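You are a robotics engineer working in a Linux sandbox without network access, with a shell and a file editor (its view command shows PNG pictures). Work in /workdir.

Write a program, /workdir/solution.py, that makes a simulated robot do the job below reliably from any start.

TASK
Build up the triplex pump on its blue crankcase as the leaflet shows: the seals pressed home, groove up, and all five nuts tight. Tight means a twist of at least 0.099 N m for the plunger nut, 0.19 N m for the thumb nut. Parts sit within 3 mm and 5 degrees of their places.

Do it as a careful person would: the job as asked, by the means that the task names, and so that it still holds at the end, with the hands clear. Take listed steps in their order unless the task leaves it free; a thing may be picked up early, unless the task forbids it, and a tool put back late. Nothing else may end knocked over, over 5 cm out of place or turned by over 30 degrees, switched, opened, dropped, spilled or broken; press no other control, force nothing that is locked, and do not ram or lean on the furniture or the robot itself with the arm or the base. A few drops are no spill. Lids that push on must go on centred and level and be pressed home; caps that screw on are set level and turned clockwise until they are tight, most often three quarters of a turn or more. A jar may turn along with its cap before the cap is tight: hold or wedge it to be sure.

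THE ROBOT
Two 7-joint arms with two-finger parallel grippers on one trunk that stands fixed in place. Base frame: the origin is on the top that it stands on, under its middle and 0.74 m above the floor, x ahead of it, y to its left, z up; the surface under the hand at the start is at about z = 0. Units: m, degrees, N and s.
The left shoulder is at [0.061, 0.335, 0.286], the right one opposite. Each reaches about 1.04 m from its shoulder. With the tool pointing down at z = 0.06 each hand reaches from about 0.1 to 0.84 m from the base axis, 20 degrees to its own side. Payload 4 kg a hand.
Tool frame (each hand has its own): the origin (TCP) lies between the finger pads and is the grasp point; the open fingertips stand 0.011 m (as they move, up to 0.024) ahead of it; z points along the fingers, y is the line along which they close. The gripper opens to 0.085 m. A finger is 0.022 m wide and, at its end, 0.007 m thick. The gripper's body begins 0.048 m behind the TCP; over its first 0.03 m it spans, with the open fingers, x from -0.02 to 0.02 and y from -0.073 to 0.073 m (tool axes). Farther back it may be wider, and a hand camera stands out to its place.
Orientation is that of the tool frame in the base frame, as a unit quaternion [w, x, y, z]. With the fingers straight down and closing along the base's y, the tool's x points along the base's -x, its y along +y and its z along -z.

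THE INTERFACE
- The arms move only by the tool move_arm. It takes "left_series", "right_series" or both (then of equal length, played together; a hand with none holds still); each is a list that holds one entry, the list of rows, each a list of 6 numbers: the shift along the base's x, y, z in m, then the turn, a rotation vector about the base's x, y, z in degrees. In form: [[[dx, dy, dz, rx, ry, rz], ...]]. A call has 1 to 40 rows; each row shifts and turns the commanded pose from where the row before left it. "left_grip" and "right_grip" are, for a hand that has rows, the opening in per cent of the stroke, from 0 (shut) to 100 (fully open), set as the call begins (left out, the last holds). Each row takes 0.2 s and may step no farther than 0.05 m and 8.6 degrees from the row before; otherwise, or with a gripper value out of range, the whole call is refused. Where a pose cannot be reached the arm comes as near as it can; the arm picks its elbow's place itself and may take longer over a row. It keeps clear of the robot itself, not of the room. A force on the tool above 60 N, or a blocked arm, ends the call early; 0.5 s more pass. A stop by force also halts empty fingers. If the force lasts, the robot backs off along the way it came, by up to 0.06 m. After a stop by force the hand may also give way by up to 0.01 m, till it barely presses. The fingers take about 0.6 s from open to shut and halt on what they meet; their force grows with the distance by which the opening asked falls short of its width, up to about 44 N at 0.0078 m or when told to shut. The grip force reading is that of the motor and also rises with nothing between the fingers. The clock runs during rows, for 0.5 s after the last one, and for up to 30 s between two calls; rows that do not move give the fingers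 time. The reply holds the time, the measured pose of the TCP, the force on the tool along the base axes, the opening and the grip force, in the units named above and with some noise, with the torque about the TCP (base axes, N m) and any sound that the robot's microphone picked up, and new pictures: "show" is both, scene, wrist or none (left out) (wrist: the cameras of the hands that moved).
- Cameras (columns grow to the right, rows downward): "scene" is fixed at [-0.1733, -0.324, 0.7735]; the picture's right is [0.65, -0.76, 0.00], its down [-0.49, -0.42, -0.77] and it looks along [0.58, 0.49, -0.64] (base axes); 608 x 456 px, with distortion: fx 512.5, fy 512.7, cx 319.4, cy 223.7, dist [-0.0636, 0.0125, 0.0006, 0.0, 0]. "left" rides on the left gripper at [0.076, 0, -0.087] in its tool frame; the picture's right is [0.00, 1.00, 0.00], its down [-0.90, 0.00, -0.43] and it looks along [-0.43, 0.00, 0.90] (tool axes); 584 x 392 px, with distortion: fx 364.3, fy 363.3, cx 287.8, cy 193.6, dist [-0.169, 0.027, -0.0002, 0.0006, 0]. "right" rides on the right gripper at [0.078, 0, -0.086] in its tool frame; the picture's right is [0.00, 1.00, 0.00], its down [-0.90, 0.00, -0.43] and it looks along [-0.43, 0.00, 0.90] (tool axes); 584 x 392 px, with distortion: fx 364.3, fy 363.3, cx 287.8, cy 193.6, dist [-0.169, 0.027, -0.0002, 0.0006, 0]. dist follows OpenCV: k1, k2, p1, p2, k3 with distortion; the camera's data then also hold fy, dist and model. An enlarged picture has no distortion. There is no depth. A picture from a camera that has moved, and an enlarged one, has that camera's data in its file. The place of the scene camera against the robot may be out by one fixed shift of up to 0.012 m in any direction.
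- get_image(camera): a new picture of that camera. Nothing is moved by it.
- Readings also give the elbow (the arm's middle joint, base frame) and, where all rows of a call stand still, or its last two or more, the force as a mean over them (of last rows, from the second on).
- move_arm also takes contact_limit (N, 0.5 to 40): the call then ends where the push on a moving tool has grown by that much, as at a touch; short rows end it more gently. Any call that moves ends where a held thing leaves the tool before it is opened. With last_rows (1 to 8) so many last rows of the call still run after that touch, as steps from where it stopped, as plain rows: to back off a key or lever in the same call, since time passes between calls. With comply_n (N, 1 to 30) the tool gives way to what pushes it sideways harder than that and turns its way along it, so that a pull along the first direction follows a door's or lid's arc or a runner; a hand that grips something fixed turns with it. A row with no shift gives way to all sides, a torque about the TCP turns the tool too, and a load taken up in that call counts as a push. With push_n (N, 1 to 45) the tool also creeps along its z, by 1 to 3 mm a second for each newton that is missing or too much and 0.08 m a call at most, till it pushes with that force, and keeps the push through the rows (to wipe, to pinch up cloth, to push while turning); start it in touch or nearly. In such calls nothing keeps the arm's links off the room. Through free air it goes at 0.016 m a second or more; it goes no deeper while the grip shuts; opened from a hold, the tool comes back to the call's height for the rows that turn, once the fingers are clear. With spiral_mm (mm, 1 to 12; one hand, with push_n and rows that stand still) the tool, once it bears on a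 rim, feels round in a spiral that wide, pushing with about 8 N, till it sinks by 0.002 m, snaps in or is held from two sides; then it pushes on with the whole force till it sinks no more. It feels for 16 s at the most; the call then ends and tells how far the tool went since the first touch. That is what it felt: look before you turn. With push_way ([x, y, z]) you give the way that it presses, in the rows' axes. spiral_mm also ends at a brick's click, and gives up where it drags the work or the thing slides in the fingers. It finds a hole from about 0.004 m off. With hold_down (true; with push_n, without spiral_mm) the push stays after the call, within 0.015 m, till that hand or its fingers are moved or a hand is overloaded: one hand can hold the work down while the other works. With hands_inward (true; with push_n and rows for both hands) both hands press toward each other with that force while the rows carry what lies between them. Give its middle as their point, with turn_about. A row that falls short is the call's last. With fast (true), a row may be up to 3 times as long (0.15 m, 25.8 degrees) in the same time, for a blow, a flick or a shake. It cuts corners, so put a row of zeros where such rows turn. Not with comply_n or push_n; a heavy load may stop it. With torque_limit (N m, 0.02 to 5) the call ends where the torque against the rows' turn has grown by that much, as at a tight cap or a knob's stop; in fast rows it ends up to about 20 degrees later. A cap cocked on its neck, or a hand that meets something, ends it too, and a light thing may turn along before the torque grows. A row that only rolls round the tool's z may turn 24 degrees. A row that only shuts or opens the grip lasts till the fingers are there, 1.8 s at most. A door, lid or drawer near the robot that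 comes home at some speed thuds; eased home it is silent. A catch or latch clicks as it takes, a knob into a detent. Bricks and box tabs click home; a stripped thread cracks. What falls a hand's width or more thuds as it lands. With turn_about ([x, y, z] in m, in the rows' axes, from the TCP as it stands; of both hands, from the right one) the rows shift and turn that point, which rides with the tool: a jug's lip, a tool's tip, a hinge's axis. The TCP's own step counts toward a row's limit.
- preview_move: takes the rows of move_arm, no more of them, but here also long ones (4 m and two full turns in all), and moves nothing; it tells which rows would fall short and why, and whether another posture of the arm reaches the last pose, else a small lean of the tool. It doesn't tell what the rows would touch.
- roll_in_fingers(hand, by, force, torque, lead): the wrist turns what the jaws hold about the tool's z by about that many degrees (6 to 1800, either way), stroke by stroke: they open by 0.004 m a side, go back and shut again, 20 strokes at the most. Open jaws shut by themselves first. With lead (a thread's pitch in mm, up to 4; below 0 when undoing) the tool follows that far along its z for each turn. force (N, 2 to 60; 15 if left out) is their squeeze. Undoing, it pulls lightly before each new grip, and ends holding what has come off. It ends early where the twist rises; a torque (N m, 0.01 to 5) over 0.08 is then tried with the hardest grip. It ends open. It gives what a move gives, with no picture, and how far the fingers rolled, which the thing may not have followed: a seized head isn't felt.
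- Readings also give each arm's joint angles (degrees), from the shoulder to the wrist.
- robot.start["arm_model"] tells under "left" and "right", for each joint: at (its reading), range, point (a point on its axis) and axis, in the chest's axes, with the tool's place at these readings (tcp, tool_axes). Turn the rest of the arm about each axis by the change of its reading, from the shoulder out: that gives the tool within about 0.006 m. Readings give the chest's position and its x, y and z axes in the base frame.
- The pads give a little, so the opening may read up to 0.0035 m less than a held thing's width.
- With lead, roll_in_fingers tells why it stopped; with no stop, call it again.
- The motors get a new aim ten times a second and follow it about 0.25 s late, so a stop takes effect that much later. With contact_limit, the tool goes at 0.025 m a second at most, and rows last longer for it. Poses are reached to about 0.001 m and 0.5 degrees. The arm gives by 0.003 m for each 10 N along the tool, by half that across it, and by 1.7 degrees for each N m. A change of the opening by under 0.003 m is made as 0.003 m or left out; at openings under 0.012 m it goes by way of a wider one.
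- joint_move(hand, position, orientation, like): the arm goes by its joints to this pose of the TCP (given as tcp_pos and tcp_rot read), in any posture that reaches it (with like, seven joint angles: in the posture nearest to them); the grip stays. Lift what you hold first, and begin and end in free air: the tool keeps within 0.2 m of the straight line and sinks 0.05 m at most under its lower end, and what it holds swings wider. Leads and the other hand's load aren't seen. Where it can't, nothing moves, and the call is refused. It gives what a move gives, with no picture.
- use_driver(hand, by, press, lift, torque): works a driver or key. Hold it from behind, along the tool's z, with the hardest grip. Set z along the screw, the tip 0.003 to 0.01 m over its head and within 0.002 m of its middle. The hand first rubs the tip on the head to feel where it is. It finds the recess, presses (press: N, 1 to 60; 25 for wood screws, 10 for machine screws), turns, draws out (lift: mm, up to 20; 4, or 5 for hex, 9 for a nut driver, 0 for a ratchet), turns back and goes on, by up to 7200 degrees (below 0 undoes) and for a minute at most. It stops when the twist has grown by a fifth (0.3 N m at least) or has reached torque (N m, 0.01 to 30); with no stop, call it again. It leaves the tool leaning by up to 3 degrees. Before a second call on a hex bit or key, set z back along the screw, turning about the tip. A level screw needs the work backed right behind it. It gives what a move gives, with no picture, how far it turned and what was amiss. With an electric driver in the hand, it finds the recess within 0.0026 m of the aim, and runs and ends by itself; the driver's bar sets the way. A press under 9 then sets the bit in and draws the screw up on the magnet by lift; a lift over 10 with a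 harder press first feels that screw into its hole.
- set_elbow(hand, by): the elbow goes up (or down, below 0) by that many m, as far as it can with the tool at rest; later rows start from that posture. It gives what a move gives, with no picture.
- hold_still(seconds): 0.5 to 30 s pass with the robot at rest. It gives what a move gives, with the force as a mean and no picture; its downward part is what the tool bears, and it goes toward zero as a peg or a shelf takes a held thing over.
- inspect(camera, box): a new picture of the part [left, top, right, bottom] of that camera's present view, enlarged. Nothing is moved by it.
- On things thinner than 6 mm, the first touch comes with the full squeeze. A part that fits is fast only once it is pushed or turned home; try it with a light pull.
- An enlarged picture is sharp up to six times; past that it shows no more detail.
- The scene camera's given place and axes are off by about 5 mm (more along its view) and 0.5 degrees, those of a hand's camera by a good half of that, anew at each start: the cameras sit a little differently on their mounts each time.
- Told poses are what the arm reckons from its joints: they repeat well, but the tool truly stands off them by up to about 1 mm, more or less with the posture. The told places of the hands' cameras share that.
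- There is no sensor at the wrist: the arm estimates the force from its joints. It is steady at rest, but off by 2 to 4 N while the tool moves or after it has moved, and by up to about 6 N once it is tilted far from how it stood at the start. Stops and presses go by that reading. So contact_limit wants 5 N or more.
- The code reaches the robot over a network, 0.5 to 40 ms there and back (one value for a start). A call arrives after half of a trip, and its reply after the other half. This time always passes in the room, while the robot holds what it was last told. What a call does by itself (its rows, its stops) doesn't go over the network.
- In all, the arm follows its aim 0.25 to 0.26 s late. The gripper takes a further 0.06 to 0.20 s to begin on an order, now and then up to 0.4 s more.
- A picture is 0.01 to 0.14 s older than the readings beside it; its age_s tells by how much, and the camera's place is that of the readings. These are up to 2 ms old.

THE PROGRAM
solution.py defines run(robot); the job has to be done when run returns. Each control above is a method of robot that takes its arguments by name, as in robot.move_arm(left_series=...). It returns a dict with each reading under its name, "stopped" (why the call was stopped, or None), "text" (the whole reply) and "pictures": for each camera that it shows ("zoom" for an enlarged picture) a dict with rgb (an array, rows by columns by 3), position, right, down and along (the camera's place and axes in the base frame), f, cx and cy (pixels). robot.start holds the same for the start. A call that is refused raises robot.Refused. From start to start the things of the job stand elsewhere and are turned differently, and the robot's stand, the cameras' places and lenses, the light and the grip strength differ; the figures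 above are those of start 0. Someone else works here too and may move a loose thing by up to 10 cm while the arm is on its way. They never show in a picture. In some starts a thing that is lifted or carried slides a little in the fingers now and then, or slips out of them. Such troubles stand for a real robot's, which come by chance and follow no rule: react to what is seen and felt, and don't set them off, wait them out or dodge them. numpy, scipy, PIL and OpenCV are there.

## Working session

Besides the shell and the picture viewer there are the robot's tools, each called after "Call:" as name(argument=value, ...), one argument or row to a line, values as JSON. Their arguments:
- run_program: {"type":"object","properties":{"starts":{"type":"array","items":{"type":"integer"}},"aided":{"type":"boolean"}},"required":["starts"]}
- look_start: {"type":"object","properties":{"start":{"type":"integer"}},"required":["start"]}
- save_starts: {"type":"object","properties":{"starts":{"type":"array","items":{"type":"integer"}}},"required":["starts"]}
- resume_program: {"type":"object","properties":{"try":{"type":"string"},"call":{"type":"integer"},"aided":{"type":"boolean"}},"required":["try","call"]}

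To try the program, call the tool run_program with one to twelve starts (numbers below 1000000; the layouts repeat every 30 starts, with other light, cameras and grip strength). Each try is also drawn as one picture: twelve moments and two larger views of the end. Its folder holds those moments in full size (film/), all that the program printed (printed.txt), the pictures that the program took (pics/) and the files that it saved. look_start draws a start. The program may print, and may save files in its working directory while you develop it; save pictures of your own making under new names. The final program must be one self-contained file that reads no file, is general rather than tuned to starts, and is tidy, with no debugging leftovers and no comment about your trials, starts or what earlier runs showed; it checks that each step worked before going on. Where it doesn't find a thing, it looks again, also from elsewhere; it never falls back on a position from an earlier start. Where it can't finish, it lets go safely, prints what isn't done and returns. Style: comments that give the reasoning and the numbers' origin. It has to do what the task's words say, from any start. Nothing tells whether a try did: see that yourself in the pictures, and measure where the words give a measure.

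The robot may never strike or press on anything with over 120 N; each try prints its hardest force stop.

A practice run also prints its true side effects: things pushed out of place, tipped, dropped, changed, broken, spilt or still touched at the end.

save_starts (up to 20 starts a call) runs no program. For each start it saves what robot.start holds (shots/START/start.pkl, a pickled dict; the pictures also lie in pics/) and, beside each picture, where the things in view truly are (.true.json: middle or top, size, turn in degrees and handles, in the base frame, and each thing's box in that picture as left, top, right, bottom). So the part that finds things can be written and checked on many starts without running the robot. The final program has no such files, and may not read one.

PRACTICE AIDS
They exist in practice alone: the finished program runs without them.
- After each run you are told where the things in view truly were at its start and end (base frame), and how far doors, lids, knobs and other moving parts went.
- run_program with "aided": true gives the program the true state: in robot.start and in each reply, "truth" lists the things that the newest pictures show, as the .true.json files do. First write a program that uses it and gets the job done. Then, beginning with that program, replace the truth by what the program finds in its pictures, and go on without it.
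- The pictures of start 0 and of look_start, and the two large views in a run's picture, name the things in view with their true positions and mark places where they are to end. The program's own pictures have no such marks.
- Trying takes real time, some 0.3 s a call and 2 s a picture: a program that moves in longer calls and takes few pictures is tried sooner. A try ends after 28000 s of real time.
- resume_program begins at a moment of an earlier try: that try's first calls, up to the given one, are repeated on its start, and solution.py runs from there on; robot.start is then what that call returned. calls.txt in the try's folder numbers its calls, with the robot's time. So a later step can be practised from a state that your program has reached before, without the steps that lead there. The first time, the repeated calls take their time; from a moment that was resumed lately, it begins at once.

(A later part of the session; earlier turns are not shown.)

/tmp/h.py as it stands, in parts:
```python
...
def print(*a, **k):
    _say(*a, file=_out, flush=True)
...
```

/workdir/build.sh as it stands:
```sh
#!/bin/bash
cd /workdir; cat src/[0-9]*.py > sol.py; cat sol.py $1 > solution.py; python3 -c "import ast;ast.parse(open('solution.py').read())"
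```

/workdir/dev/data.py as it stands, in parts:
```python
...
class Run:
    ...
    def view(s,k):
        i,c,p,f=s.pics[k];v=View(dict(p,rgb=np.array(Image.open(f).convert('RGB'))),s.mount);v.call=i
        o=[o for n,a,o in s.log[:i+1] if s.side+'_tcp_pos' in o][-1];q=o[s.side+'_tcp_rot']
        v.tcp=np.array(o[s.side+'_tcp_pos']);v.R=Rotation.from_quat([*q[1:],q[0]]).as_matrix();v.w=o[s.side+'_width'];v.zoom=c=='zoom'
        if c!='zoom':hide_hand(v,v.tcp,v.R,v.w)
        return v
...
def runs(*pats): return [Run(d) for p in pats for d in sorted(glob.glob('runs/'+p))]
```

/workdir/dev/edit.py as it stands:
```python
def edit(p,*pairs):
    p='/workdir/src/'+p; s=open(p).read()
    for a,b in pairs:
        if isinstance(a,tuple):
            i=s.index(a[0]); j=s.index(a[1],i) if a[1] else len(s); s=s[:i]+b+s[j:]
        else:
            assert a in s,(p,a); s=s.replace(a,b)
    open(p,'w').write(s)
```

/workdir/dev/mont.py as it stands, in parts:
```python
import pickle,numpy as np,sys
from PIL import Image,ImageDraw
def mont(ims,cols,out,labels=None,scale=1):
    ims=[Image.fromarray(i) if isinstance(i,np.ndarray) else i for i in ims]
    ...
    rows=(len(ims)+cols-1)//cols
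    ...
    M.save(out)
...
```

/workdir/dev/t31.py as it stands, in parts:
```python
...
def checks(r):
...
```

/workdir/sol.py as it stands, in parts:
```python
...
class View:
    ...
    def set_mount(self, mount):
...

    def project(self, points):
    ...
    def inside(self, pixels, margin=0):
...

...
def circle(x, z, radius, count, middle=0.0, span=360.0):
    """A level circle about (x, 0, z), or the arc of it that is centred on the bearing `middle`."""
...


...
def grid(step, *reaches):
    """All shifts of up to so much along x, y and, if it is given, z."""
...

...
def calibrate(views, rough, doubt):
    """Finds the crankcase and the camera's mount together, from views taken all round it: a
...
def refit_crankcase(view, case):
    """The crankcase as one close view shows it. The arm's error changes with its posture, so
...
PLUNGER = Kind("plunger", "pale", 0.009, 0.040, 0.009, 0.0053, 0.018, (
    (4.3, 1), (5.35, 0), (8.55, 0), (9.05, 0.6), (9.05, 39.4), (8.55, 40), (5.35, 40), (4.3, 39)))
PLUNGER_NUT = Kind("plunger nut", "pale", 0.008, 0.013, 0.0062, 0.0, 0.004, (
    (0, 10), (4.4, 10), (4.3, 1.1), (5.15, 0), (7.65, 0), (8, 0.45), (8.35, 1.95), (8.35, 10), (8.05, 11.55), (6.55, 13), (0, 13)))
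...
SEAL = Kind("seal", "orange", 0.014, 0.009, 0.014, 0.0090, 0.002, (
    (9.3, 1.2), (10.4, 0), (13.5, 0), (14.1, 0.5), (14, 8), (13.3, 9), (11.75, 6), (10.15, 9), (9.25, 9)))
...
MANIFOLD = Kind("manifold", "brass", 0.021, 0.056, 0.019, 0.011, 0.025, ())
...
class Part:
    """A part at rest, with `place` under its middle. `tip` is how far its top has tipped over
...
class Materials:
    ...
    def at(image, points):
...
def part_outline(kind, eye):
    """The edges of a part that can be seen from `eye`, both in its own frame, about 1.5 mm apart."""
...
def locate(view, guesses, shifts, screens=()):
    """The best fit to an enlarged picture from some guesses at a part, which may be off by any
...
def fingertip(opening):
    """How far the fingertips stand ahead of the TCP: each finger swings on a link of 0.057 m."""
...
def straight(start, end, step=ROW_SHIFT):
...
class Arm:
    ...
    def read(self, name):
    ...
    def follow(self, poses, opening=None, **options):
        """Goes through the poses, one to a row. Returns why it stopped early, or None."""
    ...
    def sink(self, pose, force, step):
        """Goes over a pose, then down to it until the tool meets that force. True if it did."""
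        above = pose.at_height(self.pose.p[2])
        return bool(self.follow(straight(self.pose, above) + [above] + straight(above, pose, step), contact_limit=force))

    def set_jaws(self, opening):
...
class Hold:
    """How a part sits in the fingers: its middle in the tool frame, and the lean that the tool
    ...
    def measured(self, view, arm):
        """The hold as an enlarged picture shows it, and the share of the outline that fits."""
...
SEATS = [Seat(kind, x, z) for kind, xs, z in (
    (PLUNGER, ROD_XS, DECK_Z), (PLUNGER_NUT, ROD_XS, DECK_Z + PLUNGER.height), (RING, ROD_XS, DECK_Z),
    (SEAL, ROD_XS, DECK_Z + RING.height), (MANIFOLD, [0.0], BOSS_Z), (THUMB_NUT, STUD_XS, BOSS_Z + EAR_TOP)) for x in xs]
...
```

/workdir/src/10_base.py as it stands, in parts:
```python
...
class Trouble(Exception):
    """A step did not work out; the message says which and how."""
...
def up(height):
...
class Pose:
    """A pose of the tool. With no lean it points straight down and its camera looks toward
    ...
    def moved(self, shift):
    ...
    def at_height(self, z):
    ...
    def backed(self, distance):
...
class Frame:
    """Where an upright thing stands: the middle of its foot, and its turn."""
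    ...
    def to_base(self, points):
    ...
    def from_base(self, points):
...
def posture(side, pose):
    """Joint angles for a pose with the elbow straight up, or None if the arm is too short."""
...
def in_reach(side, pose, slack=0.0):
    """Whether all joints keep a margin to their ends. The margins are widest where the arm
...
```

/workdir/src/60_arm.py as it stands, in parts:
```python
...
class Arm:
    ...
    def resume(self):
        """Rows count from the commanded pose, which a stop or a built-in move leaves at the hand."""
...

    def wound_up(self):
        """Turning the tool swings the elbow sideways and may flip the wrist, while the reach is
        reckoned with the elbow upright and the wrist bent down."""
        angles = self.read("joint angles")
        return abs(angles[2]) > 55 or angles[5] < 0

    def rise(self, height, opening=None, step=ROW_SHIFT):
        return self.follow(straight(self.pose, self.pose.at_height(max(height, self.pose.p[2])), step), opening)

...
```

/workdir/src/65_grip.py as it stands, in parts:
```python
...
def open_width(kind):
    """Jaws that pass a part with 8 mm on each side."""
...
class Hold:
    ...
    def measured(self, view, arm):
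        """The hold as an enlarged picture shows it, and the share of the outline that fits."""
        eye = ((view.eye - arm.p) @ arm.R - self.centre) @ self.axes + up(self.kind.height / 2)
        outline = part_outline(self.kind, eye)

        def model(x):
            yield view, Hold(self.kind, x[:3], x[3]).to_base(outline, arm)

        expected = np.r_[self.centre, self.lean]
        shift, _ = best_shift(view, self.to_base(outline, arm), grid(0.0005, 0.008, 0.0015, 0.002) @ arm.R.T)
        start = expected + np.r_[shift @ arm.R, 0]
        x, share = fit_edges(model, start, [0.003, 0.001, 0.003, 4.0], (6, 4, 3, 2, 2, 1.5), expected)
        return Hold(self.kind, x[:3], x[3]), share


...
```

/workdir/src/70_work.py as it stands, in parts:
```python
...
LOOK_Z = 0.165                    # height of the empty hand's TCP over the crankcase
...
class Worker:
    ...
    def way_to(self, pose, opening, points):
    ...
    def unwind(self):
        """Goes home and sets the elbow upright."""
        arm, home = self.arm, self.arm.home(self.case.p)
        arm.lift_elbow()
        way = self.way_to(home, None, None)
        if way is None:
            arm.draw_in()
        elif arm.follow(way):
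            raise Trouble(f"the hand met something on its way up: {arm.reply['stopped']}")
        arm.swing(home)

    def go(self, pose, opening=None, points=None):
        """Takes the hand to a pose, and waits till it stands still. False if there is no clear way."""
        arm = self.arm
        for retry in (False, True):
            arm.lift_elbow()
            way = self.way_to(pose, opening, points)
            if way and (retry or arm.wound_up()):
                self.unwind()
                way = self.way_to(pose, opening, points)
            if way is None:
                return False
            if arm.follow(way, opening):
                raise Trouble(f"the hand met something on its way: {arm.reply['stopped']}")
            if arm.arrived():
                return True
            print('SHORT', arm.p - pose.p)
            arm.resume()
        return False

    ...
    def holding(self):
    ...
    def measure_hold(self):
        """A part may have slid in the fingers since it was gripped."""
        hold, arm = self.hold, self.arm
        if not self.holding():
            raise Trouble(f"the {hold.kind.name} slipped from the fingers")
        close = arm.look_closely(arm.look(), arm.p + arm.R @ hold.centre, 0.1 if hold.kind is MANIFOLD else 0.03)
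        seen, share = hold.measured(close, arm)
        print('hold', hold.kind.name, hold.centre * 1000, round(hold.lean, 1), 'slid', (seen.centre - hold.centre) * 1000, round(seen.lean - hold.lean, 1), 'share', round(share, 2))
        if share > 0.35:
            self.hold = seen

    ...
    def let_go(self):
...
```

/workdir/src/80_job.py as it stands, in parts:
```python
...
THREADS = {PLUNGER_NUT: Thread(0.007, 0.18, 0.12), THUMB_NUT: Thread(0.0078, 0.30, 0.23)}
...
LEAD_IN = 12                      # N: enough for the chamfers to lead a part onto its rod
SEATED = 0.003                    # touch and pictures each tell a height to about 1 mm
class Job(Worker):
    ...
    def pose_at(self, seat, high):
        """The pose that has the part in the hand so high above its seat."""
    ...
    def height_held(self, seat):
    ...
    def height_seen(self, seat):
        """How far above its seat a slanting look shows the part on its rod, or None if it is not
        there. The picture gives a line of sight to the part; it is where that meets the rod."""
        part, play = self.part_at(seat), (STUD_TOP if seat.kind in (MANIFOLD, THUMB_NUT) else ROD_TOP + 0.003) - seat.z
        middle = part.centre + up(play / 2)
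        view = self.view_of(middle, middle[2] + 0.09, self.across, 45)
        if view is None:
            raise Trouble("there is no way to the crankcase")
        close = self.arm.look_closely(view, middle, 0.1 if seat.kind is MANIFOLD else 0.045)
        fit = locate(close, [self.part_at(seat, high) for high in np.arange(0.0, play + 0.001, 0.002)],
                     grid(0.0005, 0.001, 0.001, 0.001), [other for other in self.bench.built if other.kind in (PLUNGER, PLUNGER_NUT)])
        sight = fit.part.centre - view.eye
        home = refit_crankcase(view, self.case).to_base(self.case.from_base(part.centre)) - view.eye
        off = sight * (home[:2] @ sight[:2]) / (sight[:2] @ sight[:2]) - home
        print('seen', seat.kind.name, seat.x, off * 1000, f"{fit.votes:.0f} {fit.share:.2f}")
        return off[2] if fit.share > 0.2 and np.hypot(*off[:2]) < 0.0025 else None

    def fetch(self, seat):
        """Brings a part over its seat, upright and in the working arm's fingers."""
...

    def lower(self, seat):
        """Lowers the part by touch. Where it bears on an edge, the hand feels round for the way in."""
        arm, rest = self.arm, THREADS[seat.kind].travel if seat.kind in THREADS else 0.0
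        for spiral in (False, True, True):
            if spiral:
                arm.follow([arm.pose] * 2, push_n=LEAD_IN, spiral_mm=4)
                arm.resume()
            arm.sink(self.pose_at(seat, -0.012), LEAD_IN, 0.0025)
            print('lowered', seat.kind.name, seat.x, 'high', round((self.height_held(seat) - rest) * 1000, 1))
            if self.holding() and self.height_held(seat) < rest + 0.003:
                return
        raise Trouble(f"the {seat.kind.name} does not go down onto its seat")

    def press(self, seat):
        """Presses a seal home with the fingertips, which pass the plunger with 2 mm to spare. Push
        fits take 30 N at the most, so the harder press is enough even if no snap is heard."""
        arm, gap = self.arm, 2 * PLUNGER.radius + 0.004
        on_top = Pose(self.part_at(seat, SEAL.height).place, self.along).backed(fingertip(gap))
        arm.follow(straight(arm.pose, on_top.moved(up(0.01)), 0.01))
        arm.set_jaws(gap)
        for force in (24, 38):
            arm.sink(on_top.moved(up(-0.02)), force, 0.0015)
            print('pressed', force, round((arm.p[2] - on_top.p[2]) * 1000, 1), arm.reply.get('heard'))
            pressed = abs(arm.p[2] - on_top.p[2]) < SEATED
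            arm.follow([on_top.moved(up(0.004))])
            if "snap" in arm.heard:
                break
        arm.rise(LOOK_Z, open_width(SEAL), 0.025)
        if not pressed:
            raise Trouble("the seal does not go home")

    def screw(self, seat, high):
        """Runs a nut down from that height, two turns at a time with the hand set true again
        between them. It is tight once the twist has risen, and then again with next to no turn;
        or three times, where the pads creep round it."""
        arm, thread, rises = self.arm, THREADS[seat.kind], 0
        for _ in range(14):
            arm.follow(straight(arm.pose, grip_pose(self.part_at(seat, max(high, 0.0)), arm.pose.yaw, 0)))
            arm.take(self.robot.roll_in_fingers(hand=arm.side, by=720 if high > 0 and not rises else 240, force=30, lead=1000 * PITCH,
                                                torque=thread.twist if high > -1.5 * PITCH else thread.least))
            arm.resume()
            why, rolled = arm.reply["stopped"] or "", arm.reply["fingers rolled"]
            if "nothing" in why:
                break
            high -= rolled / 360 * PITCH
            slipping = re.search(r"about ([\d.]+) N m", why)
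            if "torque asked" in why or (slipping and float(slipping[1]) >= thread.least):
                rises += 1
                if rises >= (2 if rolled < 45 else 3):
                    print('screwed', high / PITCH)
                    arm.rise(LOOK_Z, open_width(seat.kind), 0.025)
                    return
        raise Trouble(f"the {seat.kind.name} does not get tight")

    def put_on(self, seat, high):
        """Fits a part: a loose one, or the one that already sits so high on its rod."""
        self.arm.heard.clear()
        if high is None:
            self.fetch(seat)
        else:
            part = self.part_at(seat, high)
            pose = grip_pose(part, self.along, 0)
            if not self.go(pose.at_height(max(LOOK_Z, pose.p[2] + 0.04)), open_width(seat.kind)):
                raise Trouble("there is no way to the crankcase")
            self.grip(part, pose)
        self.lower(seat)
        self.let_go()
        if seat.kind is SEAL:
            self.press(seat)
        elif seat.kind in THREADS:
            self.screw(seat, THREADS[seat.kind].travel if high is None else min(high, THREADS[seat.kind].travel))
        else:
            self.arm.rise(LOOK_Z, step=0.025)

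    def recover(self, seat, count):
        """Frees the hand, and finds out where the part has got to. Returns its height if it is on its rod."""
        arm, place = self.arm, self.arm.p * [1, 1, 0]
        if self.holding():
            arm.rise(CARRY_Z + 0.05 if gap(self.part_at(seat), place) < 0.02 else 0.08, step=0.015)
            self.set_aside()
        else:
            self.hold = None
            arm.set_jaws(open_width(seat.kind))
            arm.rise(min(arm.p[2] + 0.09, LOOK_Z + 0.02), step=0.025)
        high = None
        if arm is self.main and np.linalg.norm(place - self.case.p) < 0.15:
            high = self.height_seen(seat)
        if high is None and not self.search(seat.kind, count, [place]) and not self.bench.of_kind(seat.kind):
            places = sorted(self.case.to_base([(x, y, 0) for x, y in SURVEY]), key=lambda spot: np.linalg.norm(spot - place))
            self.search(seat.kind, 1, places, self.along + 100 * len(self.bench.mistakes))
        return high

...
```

```bash
cd /workdir && sed -n '345,349p' runs/015_start16/calls.txt | cut -c1-200; grep "^refit\|^case" runs/015_start16/debug.txt; cat > dev/exp2.py <<'E'

def _run(robot):
    arm = Arm(robot, 'right'); along = 134.8
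    case = Frame([0.3482, -0.1901, -0.0001], 134.83)
    place = case.to_base([0.04, 0, 0.067])
    def seal():
        o = robot.get_image(camera='right')
        print('TRUTH', [(t['centre'], t['foot_top_z'], t['tilt']) for t in o['truth'] if 'seal' in t['name']][-1:])
    for gap_, force, shift in VARIANTS:
        on_top = Pose(place + shift, along).backed(fingertip(gap_))
        arm.follow(straight(arm.pose, on_top.moved(up(0.01)), 0.01), 0.044)
        arm.set_jaws(gap_)
        arm.sink(on_top.moved(up(-0.02)), force, 0.0015)
        print('pressed', gap_, force, (arm.p - on_top.p) * 1000, arm.reply.get('heard'), arm.read('ft_torque'), arm.read('finger_force'))
        arm.follow([on_top.moved(up(0.004))], 0.044)
        seal()
        if 'snap' in arm.heard: break
VARIANTS = [(0.0195, 24, [0, 0, 0]), (0.0195, 38, [0, 0, 0]), (0.0195, 38, [-0.0007, -0.0007, 0]), (0.022, 38, [-0.0007, -0.0007, 0]), (0.022, 38, [-0.0014, -0.0014, 0])]
E
cat dev/harness.py dev/exp2.py > /tmp/h.py; ./build.sh /tmp/h.py
```

```text
345 1502.5 s move_arm
346 1504.1 s move_arm
347 1505.3 s move_arm
348 1506.2 s move_arm
349 1507.2 s move_arm
case 0.6804589629173279 [ 0.3482 -0.1901 -0.    ] 134.81686108358306 [-1.8909  0.3205 -3.2515  4.0688  0.8093  1.4263] 0.8453658536585366
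refit [ 0.3482 -0.1901 -0.0001] 134.83637106759198 134.81686108358306 224.81686108358306
```

Call:
resume_program(
  try="015_start16",
  call=347,
  aided=true,
)

```text
start 16: the program ran to its end; ended at 1220 s after 25 calls; force stops 0; side effects: none; picture: runs/016_start16/film.png
truly, at the start (base frame, m): brass ring middle [0.279, -0.415, 0.005], turned -140.0 degrees; ceramic plunger middle [0.024, -0.115, 0.02], turned 176.0 degrees; brass ring middle [0.244, -0.23, 0.005], turned -40.0 degrees; ceramic plunger middle [0.43, -0.102, 0.02], turned -86.0 degrees; brass ring middle [0.551, -0.42, 0.005], turned -139.0 degrees; pump manifold middle [0.709, -0.266, 0.028], turned -115.0 degrees; plunger nut middle [0.149, 0.029, 0.007], turned 69.0 degrees; plunger seal middle [0.488, -0.305, 0.005], turned 167.0 degrees; plunger nut middle [0.323, -0.389, 0.007], turned 127.0 degrees; plunger seal middle [0.496, -0.183, 0.005], turned -108.0 degrees; plunger nut middle [0.364, -0.063, 0.007], turned -150.0 degrees; plunger seal middle [0.413, -0.588, 0.005], turned 140.0 degrees; thumb nut middle [0.165, -0.11, 0.007], turned 19.0 degrees; thumb nut middle [0.151, -0.219, 0.007], turned -37.0 degrees; leaflet middle [0.552, -0.025, 0.133], turned -45.0 degrees; safety catch middle [0.594, -0.535, 0.01], turned -45.0 degrees
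truly, at the end (base frame, m): ceramic plunger middle [0.347, -0.191, 0.068], turned 149.0 degrees; brass ring middle [0.347, -0.19, 0.053], turned -163.0 degrees; ceramic plunger middle [0.318, -0.163, 0.068], turned 76.0 degrees; brass ring middle [0.319, -0.163, 0.053], turned -165.0 degrees; ceramic plunger middle [0.375, -0.219, 0.068], turned -132.0 degrees; brass ring middle [0.375, -0.219, 0.053], turned -174.0 degrees; pump manifold middle [0.709, -0.266, 0.028], turned -115.0 degrees; plunger nut middle [0.346, -0.191, 0.094], turned -51.0 degrees; plunger seal middle [0.375, -0.219, 0.062], turned 121.0 degrees; plunger nut middle [0.424, -0.108, 0.007], turned 117.0 degrees; plunger seal middle [0.346, -0.191, 0.062], turned -163.0 degrees; plunger nut middle [0.375, -0.219, 0.094], turned 95.0 degrees; plunger seal middle [0.318, -0.163, 0.062], turned 135.0 degrees; thumb nut middle [0.165, -0.11, 0.007], turned 19.0 degrees; thumb nut middle [0.151, -0.219, 0.007], turned -37.0 degrees; leaflet middle [0.552, -0.025, 0.133], turned -45.0 degrees
```

```bash
cd /workdir; cut -c1-220 runs/016_start16/debug.txt
```

```text
   #1 move_ r2 t1182.9 p[ 0.3194 -0.1625  0.1007] F[ 0.9  0.1 -1.2] Tz-0.19 w0.044 q[ 36  20   4 129  -2  31 -76] 
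   #2 move_ r1 t1184.0 p[ 0.3195 -0.1624  0.1005] F[ 0.7 -0.1 -0.9] Tz-0.22 w0.02 q[ 36  20   4 129  -2  31 -76] 
   #3 move_ r23 t1188.0 p[ 0.3202 -0.1628  0.0912] F[-1.5 -1.2  3.2] Tz-0.15 w0.0228 q[ 36  22   4 129  -2  29 -76] stopped in row 17 (right hand): the force on the tool changed by as much as was asked; the commanded pos
pressed 0.0195 24 [ 0.2002 -1.0681  0.1587] None [0.03, 0.03, -0.15] 0.0
   #4 move_ r1 t1189.2 p[ 0.32   -0.1619  0.0942] F[ 0.5  0.3 -1.2] Tz0.07 w0.044 q[ 35  21   3 129  -3  30 -75] 
TRUTH [([0.318, -0.163, 0.062], [0.058, 0.067], 0)]
   #6 move_ r1 t1190.0 p[ 0.3199 -0.1618  0.1009] F[ 0.8  0.  -1.1] Tz-0.03 w0.044 q[ 35  20   3 129  -3  31 -75] 
   #7 move_ r1 t1190.9 p[ 0.3199 -0.1618  0.1008] F[ 0.7  0.1 -1. ] Tz-0.03 w0.02 q[ 35  20   3 129  -3  31 -75] 
   #8 move_ r23 t1195.6 p[ 0.3204 -0.1611  0.0914] F[-0.6  1.   3.4] Tz-0.08 w0.02 q[ 35  22   3 129  -3  30 -75] stopped in row 21 (right hand): the force on the tool changed by as much as was asked; the commanded pose 
pressed 0.0195 38 [0.4002 0.6319 0.3587] None [-0.25, 0.04, -0.08] 0.7
   #9 move_ r1 t1196.8 p[ 0.3191 -0.1618  0.0939] F[-0.1  2.  -0.2] Tz-0.08 w0.044 q[ 35  21   3 130  -3  29 -74] 
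TRUTH [([0.318, -0.163, 0.062], [0.058, 0.067], 0)]
   #11 move_ r1 t1197.6 p[ 0.3191 -0.163   0.1001] F[ 0.7  0.5 -0.7] Tz-0.2 w0.044 q[ 35  20   3 129  -3  30 -74] 
   #12 move_ r1 t1198.7 p[ 0.3184 -0.1622  0.0998] F[ 0.3  0.  -1.2] Tz-0.13 w0.0188 q[ 35  20   3 129  -3  30 -74] 
   #13 move_ r23 t1203.2 p[ 0.3191 -0.162   0.0914] F[0.  0.1 3.2] Tz-0.09 w0.0192 q[ 35  22   3 130  -3  29 -74] stopped in row 20 (right hand): the force on the tool changed by as much as was asked; the commanded pose 
pressed 0.0195 38 [-0.1998  0.4319  0.3587] None [-0.22, 0.2, -0.09] 0.1
   #14 move_ r1 t1204.5 p[ 0.3191 -0.1623  0.094 ] F[-0.1  0.2  0.2] Tz-0.09 w0.044 q[ 36  21   4 130  -3  29 -75] 
TRUTH [([0.318, -0.163, 0.062], [0.058, 0.067], 0)]
   #16 move_ r1 t1205.3 p[ 0.3188 -0.1627  0.1006] F[-0.5  1.  -0.9] Tz-0.12 w0.044 q[ 36  20   4 129  -2  30 -75] 
   #17 move_ r1 t1206.4 p[ 0.3188 -0.1627  0.1005] F[-0.3  1.1 -0.9] Tz-0.13 w0.022 q[ 36  20   4 129  -2  30 -75] 
   #18 move_ r23 t1211.1 p[ 0.3193 -0.1627  0.0912] F[-0.5 -1.6  5.9] Tz-0.03 w0.018 q[ 36  22   4 130  -3  28 -75] stopped in row 21 (right hand): the force on the tool changed by as much as was asked; the commanded pos
pressed 0.022 38 [ 0.0002 -0.2681  0.266 ] None [-0.07, 0.1, -0.03] 0.5
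   #19 move_ r1 t1212.4 p[ 0.3187 -0.1627  0.0938] F[ 0.6  1.6 -0.4] Tz-0.01 w0.044 q[ 36  21   4 129  -3  30 -75] 
TRUTH [([0.318, -0.163, 0.062], [0.058, 0.067], 0)]
   #21 move_ r1 t1213.2 p[ 0.3185 -0.163   0.0994] F[ 0.1 -0.1 -0.8] Tz-0.11 w0.044 q[ 36  20   4 129  -3  31 -75] 
   #22 move_ r1 t1214.1 p[ 0.3184 -0.163   0.0995] F[ 0.  -0.1 -0.7] Tz-0.12 w0.022 q[ 36  20   4 129  -3  31 -75] 
   #23 move_ r23 t1218.5 p[ 0.3188 -0.163   0.0918] F[0.9 0.2 1.9] Tz0.02 w0.0212 q[ 36  22   4 130  -3  29 -74] stopped in row 19 (right hand): the force on the tool changed by as much as was asked; the commanded pose n
pressed 0.022 38 [0.2002 0.1319 0.866 ] None [-0.12, 0.25, 0.02] 0.0
   #24 move_ r1 t1219.7 p[ 0.3179 -0.1634  0.0944] F[ 1.4  0.  -1.5] Tz-0.01 w0.044 q[ 36  21   4 130  -3  29 -74] 
TRUTH [([0.318, -0.163, 0.062], [0.058, 0.067], 0)]
real 31 from 11:29:18
```

```bash
cd /workdir && python3 - <<'E'
import sys;sys.path.insert(0,'dev')
from data import *
for r in runs('012_*','014_start4','015_*'):
    s=r.side;out=[]
    for i,(n,a,o) in enumerate(r.log):
        if o.get('heard') and 'snap' in str(o['heard']) or (n=='move_arm' and a.get('contact_limit',0)>20):
            out.append(f"#{i} lim{a.get('contact_limit')} push{a.get('push_n')} w{o[s+'_width']*1000:.1f} z{o[s+'_tcp_pos'][2]*1000:.1f} {o.get('heard')}")
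    print(r.d,*out,sep='\n   ')
r=Run('015_start16')
for i in (345,350,352,353,366,368):
    print(i,r.log[i][2]['text'].split('truth')[0].replace('\n',' | ').split('right_tcp_pos')[1][:520])
E
```

```text
runs/012_start0
   #229 lim26 pushNone w27.2 z82.9 snap
   #248 lim26 pushNone w27.2 z83.1 snap
   #265 lim18 pushNone w27.2 z82.9 snap
runs/012_start1
   #246 lim26 pushNone w27.2 z81.1 snap
   #263 lim26 pushNone w27.9 z80.9 snap
   #279 lim26 pushNone w27.9 z81.0 snap
runs/012_start13
   #214 lim18 pushNone w27.3 z82.3 snap
   #230 lim26 pushNone w27.5 z80.8 snap
runs/012_start4
runs/014_start4
   #441 lim24 pushNone w22.0 z90.8 snap
   #459 lim24 pushNone w22.3 z90.8 None
   #461 lim38 pushNone w17.7 z91.2 None
   #507 lim24 pushNone w22.3 z90.7 None
   #509 lim38 pushNone w22.3 z90.9 None
   #529 lim24 pushNone w22.3 z90.7 None
   #531 lim38 pushNone w22.0 z90.7 None
   #549 lim24 pushNone w22.3 z90.6 None
   #551 lim38 pushNone w22.3 z90.6 None
   #577 lim24 pushNone w22.3 z90.9 None
   #579 lim38 pushNone w22.3 z90.7 None
   #597 lim24 pushNone w22.3 z90.8 None
   #599 lim38 pushNone w22.3 z90.8 None
runs/015_start1
   #264 lim24 pushNone w21.8 z90.6 snap
   #283 lim24 pushNone w22.1 z90.7 snap
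   #325 lim24 pushNone w17.7 z91.1 snap
runs/015_start16
   #310 lim24 pushNone w24.4 z91.0 snap
   #329 lim24 pushNone w22.0 z91.1 snap
   #350 lim24 pushNone w23.6 z91.5 None
   #352 lim38 pushNone w22.0 z91.0 None
   #366 lim24 pushNone w32.0 z90.5 None
   #368 lim38 pushNone w22.0 z91.3 None
   #382 lim24 pushNone w31.6 z89.8 None
   #384 lim38 pushNone w28.4 z91.4 None
runs/015_start2
   #292 lim24 pushNone w21.7 z90.6 snap
   #311 lim24 pushNone w17.9 z90.7 snap
   #343 lim24 pushNone w22.0 z90.6 snap
runs/015_start8
   #258 lim24 pushNone w21.5 z91.1 snap
   #277 lim24 pushNone w21.5 z90.7 snap
   #296 lim24 pushNone w21.5 z90.9 snap
345 : [0.319, -0.1626, 0.083] | right_tcp_rot: [-0.001, 0.922, -0.387, 0.0] | right_contact_force: [0.5, 0.3, 1.4] | right_mean force: [-0.83, 0.25, 7.78] | right_ft_torque: [-0.08, 0.12, -0.06] | right_width: 0.0281 | right_finger_force: 27.6 | right_joint angles: [34.8, 23.1, 2.9, 129.9, -2.5, 26.9, -75.7] | right_elbow: [0.1991, -0.2401, 0.6729] | right joints allow a turn about the tool's z of: [170.0, -330.0] | the right tool went since the first touch: [-0.0012, -0.0007, -0.0288] | chest position: [0.0002, -0.000
350 : [0.3207, -0.1628, 0.0915] | right_tcp_rot: [0.003, 0.923, -0.384, -0.001] | right_contact_force: [-1.7, -0.6, 4.1] | right_ft_torque: [0.07, -0.16, -0.13] | right_width: 0.0236 | right_finger_force: 3.2 | right_joint angles: [34.9, 22.1, 3.1, 128.8, -2.3, 29.6, -75.2] | right_elbow: [0.1931, -0.2438, 0.6761] | right joints allow a turn about the tool's z of: [170.0, -330.0] | chest position: [0.0002, -0.0002, 0.286] | chest axes: [[1.0, 0.0, 0.0001], [0.0, 1.0, 0.0], [-0.0001, 0.0, 1.0]] | stopped in row 16 (righ
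352 : [0.3203, -0.1612, 0.091] | right_tcp_rot: [0.0, 0.923, -0.384, 0.0] | right_contact_force: [-1.8, 0.0, 3.5] | right_ft_torque: [-0.15, -0.04, -0.23] | right_width: 0.022 | right_finger_force: 24.6 | right_joint angles: [35.3, 22.0, 3.2, 129.1, -2.6, 29.0, -75.2] | right_elbow: [0.192, -0.2431, 0.6759] | right joints allow a turn about the tool's z of: [170.0, -330.0] | chest position: [0.0002, -0.0002, 0.286] | chest axes: [[1.0, 0.0, 0.0001], [0.0, 1.0, 0.0], [-0.0001, 0.0, 1.0]] | stopped in row 16 (right hand)
353 : [0.3199, -0.1614, 0.0934] | right_tcp_rot: [-0.001, 0.923, -0.384, 0.0] | right_contact_force: [0.0, 2.1, -0.5] | right_ft_torque: [-0.3, 0.0, -0.08] | right_width: 0.0224 | right_finger_force: 0.0 | right_joint angles: [35.1, 21.6, 3.2, 129.1, -2.7, 29.3, -75.0] | right_elbow: [0.1899, -0.245, 0.677] | right joints allow a turn about the tool's z of: [170.0, -330.0] | chest position: [0.0002, -0.0002, 0.286] | chest axes: [[1.0, 0.0, 0.0], [0.0, 1.0, 0.0], [0.0, 0.0, 1.0]] | stopped in row 1 (right hand): the he
366 : [0.3202, -0.161, 0.0905] | right_tcp_rot: [0.002, 0.923, -0.385, -0.001] | right_contact_force: [-0.8, 1.2, 1.0] | right_ft_torque: [-0.29, 0.0, -0.18] | right_width: 0.032 | right_finger_force: 0.1 | right_joint angles: [36.3, 22.2, 4.5, 129.0, -3.4, 29.1, -74.5] | right_elbow: [0.1909, -0.24, 0.6749] | right joints allow a turn about the tool's z of: [170.0, -330.0] | chest position: [0.0002, -0.0002, 0.286] | chest axes: [[1.0, 0.0, 0.0], [0.0, 1.0, 0.0], [0.0, 0.0, 1.0]] | stopped in row 15 (right hand): the 
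368 : [0.3203, -0.1616, 0.0913] | right_tcp_rot: [-0.004, 0.923, -0.385, 0.002] | right_contact_force: [-0.3, -0.4, 2.9] | right_ft_torque: [0.03, -0.38, -0.08] | right_width: 0.022 | right_finger_force: 25.2 | right_joint angles: [36.0, 21.7, 4.4, 129.6, -3.7, 28.2, -74.0] | right_elbow: [0.19, -0.242, 0.6761] | right joints allow a turn about the tool's z of: [170.0, -330.0] | chest position: [0.0002, -0.0002, 0.286] | chest axes: [[1.0, 0.0, 0.0001], [0.0, 1.0, 0.0], [-0.0001, 0.0, 1.0]] | stopped in row 17 (right h
```

```bash
cd /workdir && cat > dev/t32.py <<'E'
from t18 import *
from types import SimpleNamespace as NS
ims=[]
for r in runs(*sys.argv[1:]):
    last=0
    for l in open(r.d+'/debug.txt'):
        m=re.match(r'\s+#(\d+)',l)
        if m:last=int(m[1])
        m=re.match(r'hold manifold \[(.*?)\] (\S+)',l)
        if m:
            v=r.at(last+2);arm=NS(p=v.tcp,R=v.R);h=Hold(MANIFOLD,np.array(m[1].split(),float)/1000,float(m[2]))
            s,sh=h.measured(v,arm);t=[t for t in r.log[last+2][2]['truth'] if 'manifold' in t['name']][0]
            print(r.d,(s.centre-(np.array(t['centre'])-v.tcp)@v.R)*1000,s.lean,t['tilt'],sh)
            im=v.rgb.copy();eye=((v.eye-arm.p)@arm.R-s.centre)@s.axes+up(.028)
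            for p in v.project(s.to_base(part_outline(MANIFOLD,eye),arm)[:,0]): cv2.circle(im,(int(p[0]*8),int(p[1]*8)),10,(255,0,255),-1,cv2.LINE_AA,3)
            ims.append(cv2.resize(im,(640,430)))
Image.fromarray(np.hstack(ims[:2])).save('view/a.png')
E
./build.sh dev/harness.py; python3 dev/t32.py '015_*'
```

```text
runs/015_start1 [-0.0986  0.4095  0.3752] 0.48405790603979426 0 0.30416666666666664
runs/015_start16 [ 0.8288 -1.7171 -0.3197] -0.39989562661665445 0 0.3458333333333333
runs/015_start2 [0.1456 0.0124 0.3388] -0.5699996805028889 0 0.2833333333333333
runs/015_start8 [ 0.1964 -0.1672 -0.7548] -0.8513473676519823 0 0.32083333333333336
```

View /workdir/view/a.png

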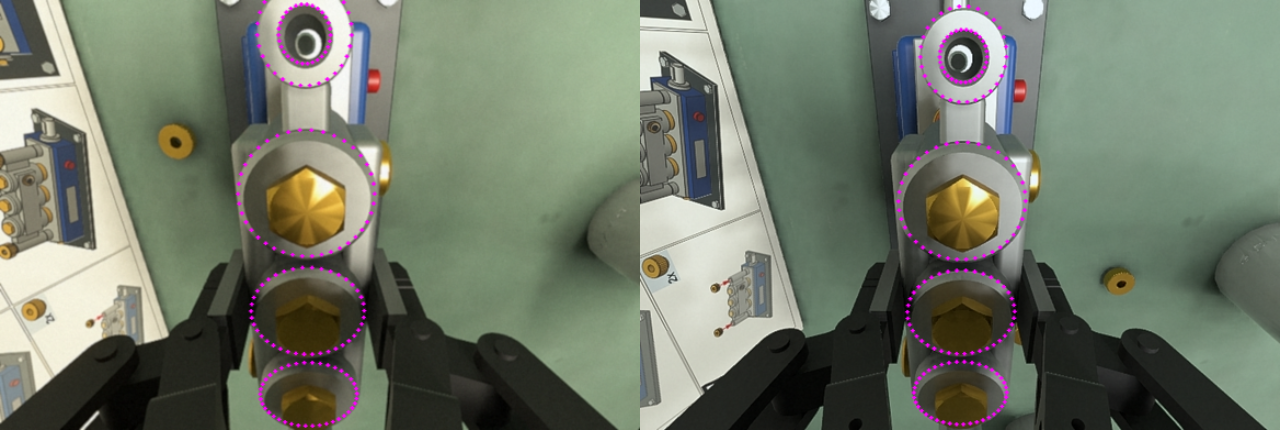

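```bash
cd /workdir && cat > dev/t33.py <<'E'
# effect of more varied calibration views on the height bias
from t31 import *
for r in runs(*sys.argv[1:]):
    C=list(checks(r));pics=[p[0] for p in r.pics]
    for label,calls in (('old',pics[:5]),('new',pics[:6]+[C[0][0]-1])):
        views=[r.at(c) for c in calls]
        for v in views:v.set_mount(np.zeros(6))
        case,mount,share=calibrate(views,r.case,0.02);old=r.mount;r.mount=mount;out=[];raw=[]
        for call,seat,_,along in C[::2]:
            v=r.at(call);wide=r.at(call-1)
            at=lambda s,h=0,c=case:Part(s.kind,c.to_base([s.x,0,s.z+h]),along)
            screens=[at(s) for s in SEATS[:SEATS.index(seat)] if s.kind in (PLUNGER,PLUNGER_NUT)]
            fit=locate(v,[at(seat,h) for h in (0,.002)],grid(0.0005,0.001,0.001,0.001),screens)
            for c,o in ((refit_crankcase(wide,case),out),(case,raw)):
                f=at(seat,0,c).centre;s=fit.part.centre-v.eye;n=v.eye+s*((f-v.eye)[:2]@s[:2])/(s[:2]@s[:2]);o.append(round((n-f)[2]*1000,1))
        print(r.d[5:],label,mount*1000,case.p*1000,round(share,2),'\n    ',np.array(out),np.array(raw));r.mount=old
E
python3 dev/t33.py '015_*'
```

```text
015_start1 old [1.6146 0.5085 4.5711 0.8064 5.3667 2.4665] [359.5713 269.9011   0.0213] 0.82 
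     [1.1 1.4 1.1 0.4 1.1 0.8 1.5 2. ] [1.1 1.3 1.2 0.8 1.4 0.8 0.4 0.9]
015_start1 new [1.6497 0.5702 4.5083 1.0682 5.3215 2.5225] [359.5946 269.9454  -0.0029] 0.79 
     [1.1 1.4 1.1 0.4 1.1 0.8 1.3 2. ] [1.1 1.3 1.3 0.9 1.4 0.8 0.2 1. ]
015_start16 old [-1.8885  0.3197 -3.2554  4.0654  0.8081  1.4573] [ 348.2241 -190.1015   -0.0179] 0.85 
     [0.9 1.5 1.  0.3 0.2 0.5 1.8 1.5] [0.6 1.4 0.6 0.2 0.3 0.5 1.8 0.6]
015_start16 new [-2.1059  0.5047 -3.2417  4.6855  1.5928  0.6311] [ 348.2275 -190.0749   -0.0593] 0.81 
     [1.  1.5 1.1 0.3 0.2 0.6 1.8 1.6] [0.8 1.5 0.8 0.3 0.3 0.7 1.9 0.8]
015_start2 old [ 3.7437  0.9645  4.1666  5.3036  0.6825 -0.0695] [309.8513 269.6783   0.0187] 0.78 
     [0.9 0.8 1.  0.5 0.9 0.9 1.6 2. ] [ 0.6  0.8  0.8  0.6  1.   0.5 -0.   0.8]
015_start2 new [ 3.6019  0.9918  3.9814  5.4983  1.397  -1.8097] [309.8995 269.7644  -0.0261] 0.75 
     [1.1 0.9 1.1 0.5 0.9 0.9 1.6 1.9] [1.  0.8 0.9 0.7 0.9 0.5 0.  0.8]
015_start8 old [-0.6511  1.1748 -0.635   2.4278 -0.72   -0.0985] [ 417.7118 -191.3196   -0.0062] 0.82 
     [ 1.   0.7  1.1 -0.2  0.3  0.7  0.7  1.5] [ 0.4  0.5  0.7 -0.7  0.1  0.6 -0.5  0.9]
015_start8 new [-0.3375  1.131  -0.3743  2.2728 -1.6509  0.7719] [ 417.7801 -191.1576   -0.1129] 0.77 
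     [ 1.   0.9  1.  -0.3  0.2  0.8  0.6  1.6] [ 0.7  1.   0.9 -0.4  0.4  1.1 -0.2  1.3]
```

```bash
cd /workdir && python3 - <<'E'
import sys;sys.path.insert(0,'dev')
from edit import edit
edit('60_arm.py',
 (('    def wound_up(','    def rise('),'''    def overturned(self):
        """Whether the wrist is flipped, or turned on past its end stop with the elbow's help."""
        upright = posture(self.side, self.pose)
        return not in_reach(self.side, self.pose, 1.0) or abs(self.read("joint angles")[6] - upright[6]) > 120

    def wound_up(self):
        """Turning the tool swings the elbow sideways, while the reach is reckoned with it upright."""
        return abs(self.read("joint angles")[2]) > 55 or self.overturned()

'''))
edit('65_grip.py',
 ('''        outline = part_outline(self.kind, eye)
''','''        outline = part_outline(self.kind, eye)
        outline = outline[view.inside(view.project(self.to_base(outline[:, 0], arm)), 10)]
'''))
edit('70_work.py',
 ("        way = self.way_to(home, None, None)\n","        way = None if arm.overturned() else self.way_to(home, None, None)\n"),
 ('''            way = self.way_to(pose, opening, points)
            if way and (retry or arm.wound_up()):
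                self.unwind()
                way = self.way_to(pose, opening, points)
''','''            if retry or arm.wound_up():
                self.unwind()
            way = self.way_to(pose, opening, points)
'''),
 ("if share > 0.35:","if share > 0.3:"))
edit('80_job.py',
 ('''        sight = fit.part.centre - view.eye
        home = refit_crankcase(view, self.case).to_base(self.case.from_base(part.centre)) - view.eye
''','''        sight, home = fit.part.centre - view.eye, part.centre - view.eye
'''),
 (('    def lower(','    def screw('),'''    def lower(self, seat):
        """Lowers the part by touch. Where it bears on an edge, the hand feels round for the way in."""
        arm, rest = self.arm, THREADS[seat.kind].travel if seat.kind in THREADS else 0.0
        below = self.pose_at(seat, -0.012)
        for spiral in (False, True, True):
            if spiral:
                arm.follow([arm.pose] * 2, push_n=LEAD_IN, spiral_mm=4)
                arm.resume()
                below = arm.pose.at_height(below.p[2])
            arm.sink(below, LEAD_IN, 0.0025)
            print('lowered', seat.kind.name, seat.x, 'high', round((self.height_held(seat) - rest) * 1000, 1))
            if self.holding() and self.height_held(seat) < rest + SEATED:
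                return
        raise Trouble(f"the {seat.kind.name} does not go down onto its seat")

    def press(self):
        """Presses a seal down till it is heard to snap home; push fits take 30 N at the most. Should
        it slide in the fingers instead, they close round the plunger and press on its lips."""
        arm = self.arm
        for force in (24, 36):
            if "snap" not in arm.heard:
                arm.sink(arm.pose.moved(up(-0.02)), force, 0.0015)
                print('pressed', force, arm.reply.get('heard'))
        self.let_go()
        if "snap" not in arm.heard:
            arm.rise(arm.p[2] + 0.018, step=0.01)
            arm.set_jaws(2 * PLUNGER.radius + 0.0015)
            arm.sink(arm.pose.moved(up(-0.03)), 36, 0.0015)
            print('pressed tips', arm.reply.get('heard'))
        if "snap" not in arm.heard:
            raise Trouble("the seal does not snap home")

'''),
 ('''                    arm.rise(LOOK_Z, open_width(seat.kind), 0.025)
                    return
''','''                    return
'''),
 ('''        self.arm.heard.clear()
        if high is None:
            self.fetch(seat)
''','''        if high is None:
            self.fetch(seat)
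            self.arm.heard.clear()
'''),
 (("        self.lower(seat)\n","    def recover("),'''        self.lower(seat)
        if seat.kind is SEAL:
            self.press()
        else:
            self.let_go()
        if seat.kind in THREADS:
            self.screw(seat, THREADS[seat.kind].travel if high is None else min(high, THREADS[seat.kind].travel))
        self.arm.rise(LOOK_Z, open_width(seat.kind), 0.025)

'''))
E
./build.sh dev/harness.py; python3 dev/t32.py '015_*'; grep -n "heard" src/*.py
```

```text
runs/015_start1 [0.2108 0.4766 0.1407] 0.7768061106739594 0 0.43506493506493504
runs/015_start16 [ 0.8567 -1.7205 -0.2996] -0.2995160266825678 0 0.4823529411764706
runs/015_start2 [ 0.1716 -0.0168  0.4087] -0.4579264331127604 0 0.41025641025641024
runs/015_start8 [ 0.2143 -0.1743 -0.7274] -0.8005045425276762 0 0.47023809523809523
src/60_arm.py:63:        self.mount, self.opening, self.heard = np.zeros(6), STROKE, set()
src/60_arm.py:69:        self.heard.update(re.findall(r"\w+", str(reply.get("heard", ""))))
src/80_job.py:93:        """Presses a seal down till it is heard to snap home; push fits take 30 N at the most. Should
src/80_job.py:97:            if "snap" not in arm.heard:
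src/80_job.py:99:                print('pressed', force, arm.reply.get('heard'))
src/80_job.py:101:        if "snap" not in arm.heard:
src/80_job.py:105:            print('pressed tips', arm.reply.get('heard'))
src/80_job.py:106:        if "snap" not in arm.heard:
src/80_job.py:135:            self.arm.heard.clear()
```

```bash
cd /workdir && python3 - <<'E'
import sys;sys.path.insert(0,'dev')
from edit import edit
edit('80_job.py',('''            self.fetch(seat)
            self.arm.heard.clear()
''','''            self.main.heard.clear()
            self.fetch(seat)
'''))
E
./build.sh dev/harness.py; cat > dev/t34.py <<'E'
# slip-outs: when, where
from data import *
for d in sorted(sum((glob.glob('runs/'+p) for p in sys.argv[1:]),[])):
    try:r=Run(d)
    except Exception: continue
    picks=0;tg=0
    for i,(n,a,o) in enumerate(r.log):
        if n!='move_arm':continue
        s='left' if 'left_series' in a else 'right'
        if a.get(s+'_grip')==0: picks+=1;tg=o['t'];ig=i;pg=np.array(o[s+'_tcp_pos'])
        if 'left the tool' in (o['stopped'] or ''):
            p=np.array(o[s+'_tcp_pos'])
            print(d[5:],f"#{i} (grip #{ig}) dt {o['t']-tg:.1f} z {p[2]:.3f} moved {np.hypot(*(p-pg)[:2]):.3f} case {r.case.from_base(p)[:2].round(3)} row {o['stopped'][15:18]}of {len(a[s+'_series'][0])} {o.get('heard')}")
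    print(d[5:],'picks',picks)
E
python3 dev/t34.py '012_*' '013_*' '014_*' '015_*'; sed -n '186,204p' runs/015_start8/debug.txt | cut -c1-170
```

```text
012_start0 #311 (grip #310) dt 1.1 z 0.072 moved 0.001 case [0.361 0.193] row 3 (of 3 None
012_start0 picks 20
012_start1 picks 19
012_start13 picks 13
012_start4 #159 (grip #158) dt 1.2 z 0.065 moved 0.001 case [-0.221  0.138] row 3 (of 3 None
012_start4 #194 (grip #192) dt 2.3 z 0.159 moved 0.000 case [-0.137 -0.12 ] row 4 (of 24 None
012_start4 #231 (grip #228) dt 3.2 z 0.072 moved 0.001 case [-0.073  0.175] row 1 (of 12 None
012_start4 picks 13
013_start0 picks 12
013_start2 picks 5
013_start4 picks 15
013_start8 picks 15
014_start1 #178 (grip #178) dt 0.0 z 0.125 moved 0.000 case [-0.041 -0.002] row 1 (of 1 None
014_start1 #427 (grip #406) dt 164.8 z 0.125 moved 0.001 case [-0.04  -0.001] row 1 (of 1 None
014_start1 #446 (grip #435) dt 70.0 z 0.125 moved 0.001 case [-0.04   0.001] row 1 (of 1 None
014_start1 picks 18
014_start13 picks 17
014_start16 picks 6
014_start4 #326 (grip #325) dt 1.3 z 0.064 moved 0.000 case [-0.221  0.139] row 3 (of 3 None
014_start4 #462 (grip #454) dt 14.3 z 0.093 moved 0.003 case [-0.04  -0.001] row 1 (of 1 None
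014_start4 picks 36
015_start1 picks 21
015_start16 #353 (grip #339) dt 30.7 z 0.093 moved 0.437 case [ 0.04 -0.  ] row 1 (of 1 None
015_start16 #369 (grip #361) dt 14.2 z 0.094 moved 0.001 case [0.04  0.001] row 1 (of 1 None
015_start16 picks 22
015_start2 picks 23
015_start8 #205 (grip #201) dt 5.0 z 0.041 moved 0.059 case [-0.092  0.209] row 1 (of 21 None
015_start8 picks 19
pick brass ring [ 0.2757 -0.3935  0.    ] 0 1 pose 160.0 8.0
   #200 move_ r16 t955.0 p[ 0.2778 -0.3947  0.0257] F[0.5 0.  1.1] Tz0.15 w0.0465 q[-12  32   7 139 -12  18  10] 
   #201 move_ r1 t956.3 p[ 0.2775 -0.3946  0.0262] F[-0.2 -0.2  0.3] Tz0.14 w0.0295 q[-12  32   7 139 -12  18  10] 
   #202 move_ r3 t957.4 p[ 0.2779 -0.3943  0.0658] F[-0.2  1.1 -1. ] Tz0.03 w0.0295 q[ -9  24  10 138  -9  27   7] 
   #203 move_ r9 t959.7 p[ 0.3349 -0.4037  0.0661] F[-1.2  0.  -1.3] Tz-0.01 w0.0295 q[ -7  28  12 127 -10  34   7] 
   #204 move_ r3 t960.9 p[ 0.3353 -0.404   0.0405] F[-0.5 -0.5  0.5] Tz0.0 w0.0285 q[ -8  32  10 128 -12  29   8] 
   #205 move_ r21 t961.3 p[ 0.3355 -0.404   0.0408] F[-0.4 -0.5  0.5] Tz-0.02 w0.0 q[ -8  32  10 128 -12  29   8] stopped in row 1 (right hand): the held thing left the t
TROUBLE the part slipped from the fingers
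   #206 move_ r1 t962.5 p[ 0.3356 -0.404   0.0409] F[-0.3 -0.6  0.4] Tz0.0 w0.0465 q[ -8  32  10 128 -12  29   8] 
   #207 move_ r4 t963.8 p[ 0.3352 -0.4042  0.1313] F[-0.2 -0.1  0.3] Tz0.01 w0.0465 q[ -4  19  14 123  -6  47   3] 
   #208 move_ r17 t968.7 p[ 0.3499 -0.3508  0.3096] F[ 0.9  1.  -0.2] Tz0.17 w0.0853 q[  26    9    5  104   23   86 -131] 
   #210 move_ r18 t973.7 p[ 0.3479 -0.4052  0.0954] F[-0.2  0.2  0.8] Tz0.07 w0.0465 q[-12  20   3 131  -3  29   8] 
identify brass ring 0/1:245/248~0 90/172:-48/193~18
pick brass ring [ 0.3329 -0.4033  0.    ] 0 1 pose 170.0 0.0
   #213 move_ r17 t978.6 p[ 0.3331 -0.4031  0.0253] F[ 0.1 -0.3  0.4] Tz0.15 w0.0465 q[-14  32   1 137  -4  11   9] 
   #214 move_ r1 t979.7 p[ 0.3329 -0.403   0.0251] F[ 0.2 -0.3  0.5] Tz0.16 w0.0 q[-14  32   1 137  -4  11   9] 
TROUBLE the fingers did not close on the brass ring
   #215 move_ r1 t980.8 p[ 0.333  -0.403   0.0251] F[ 0.  -0.2  0.6] Tz0.16 w0.0455 q[-14  32   1 137  -4  11   9] 
   #216 move_ r4 t982.1 p[ 0.3326 -0.4029  0.1152] F[ 0.   1.1 -0.6] Tz0.01 w0.0455 q[-12  16   4 132  -2  32   8] 
```

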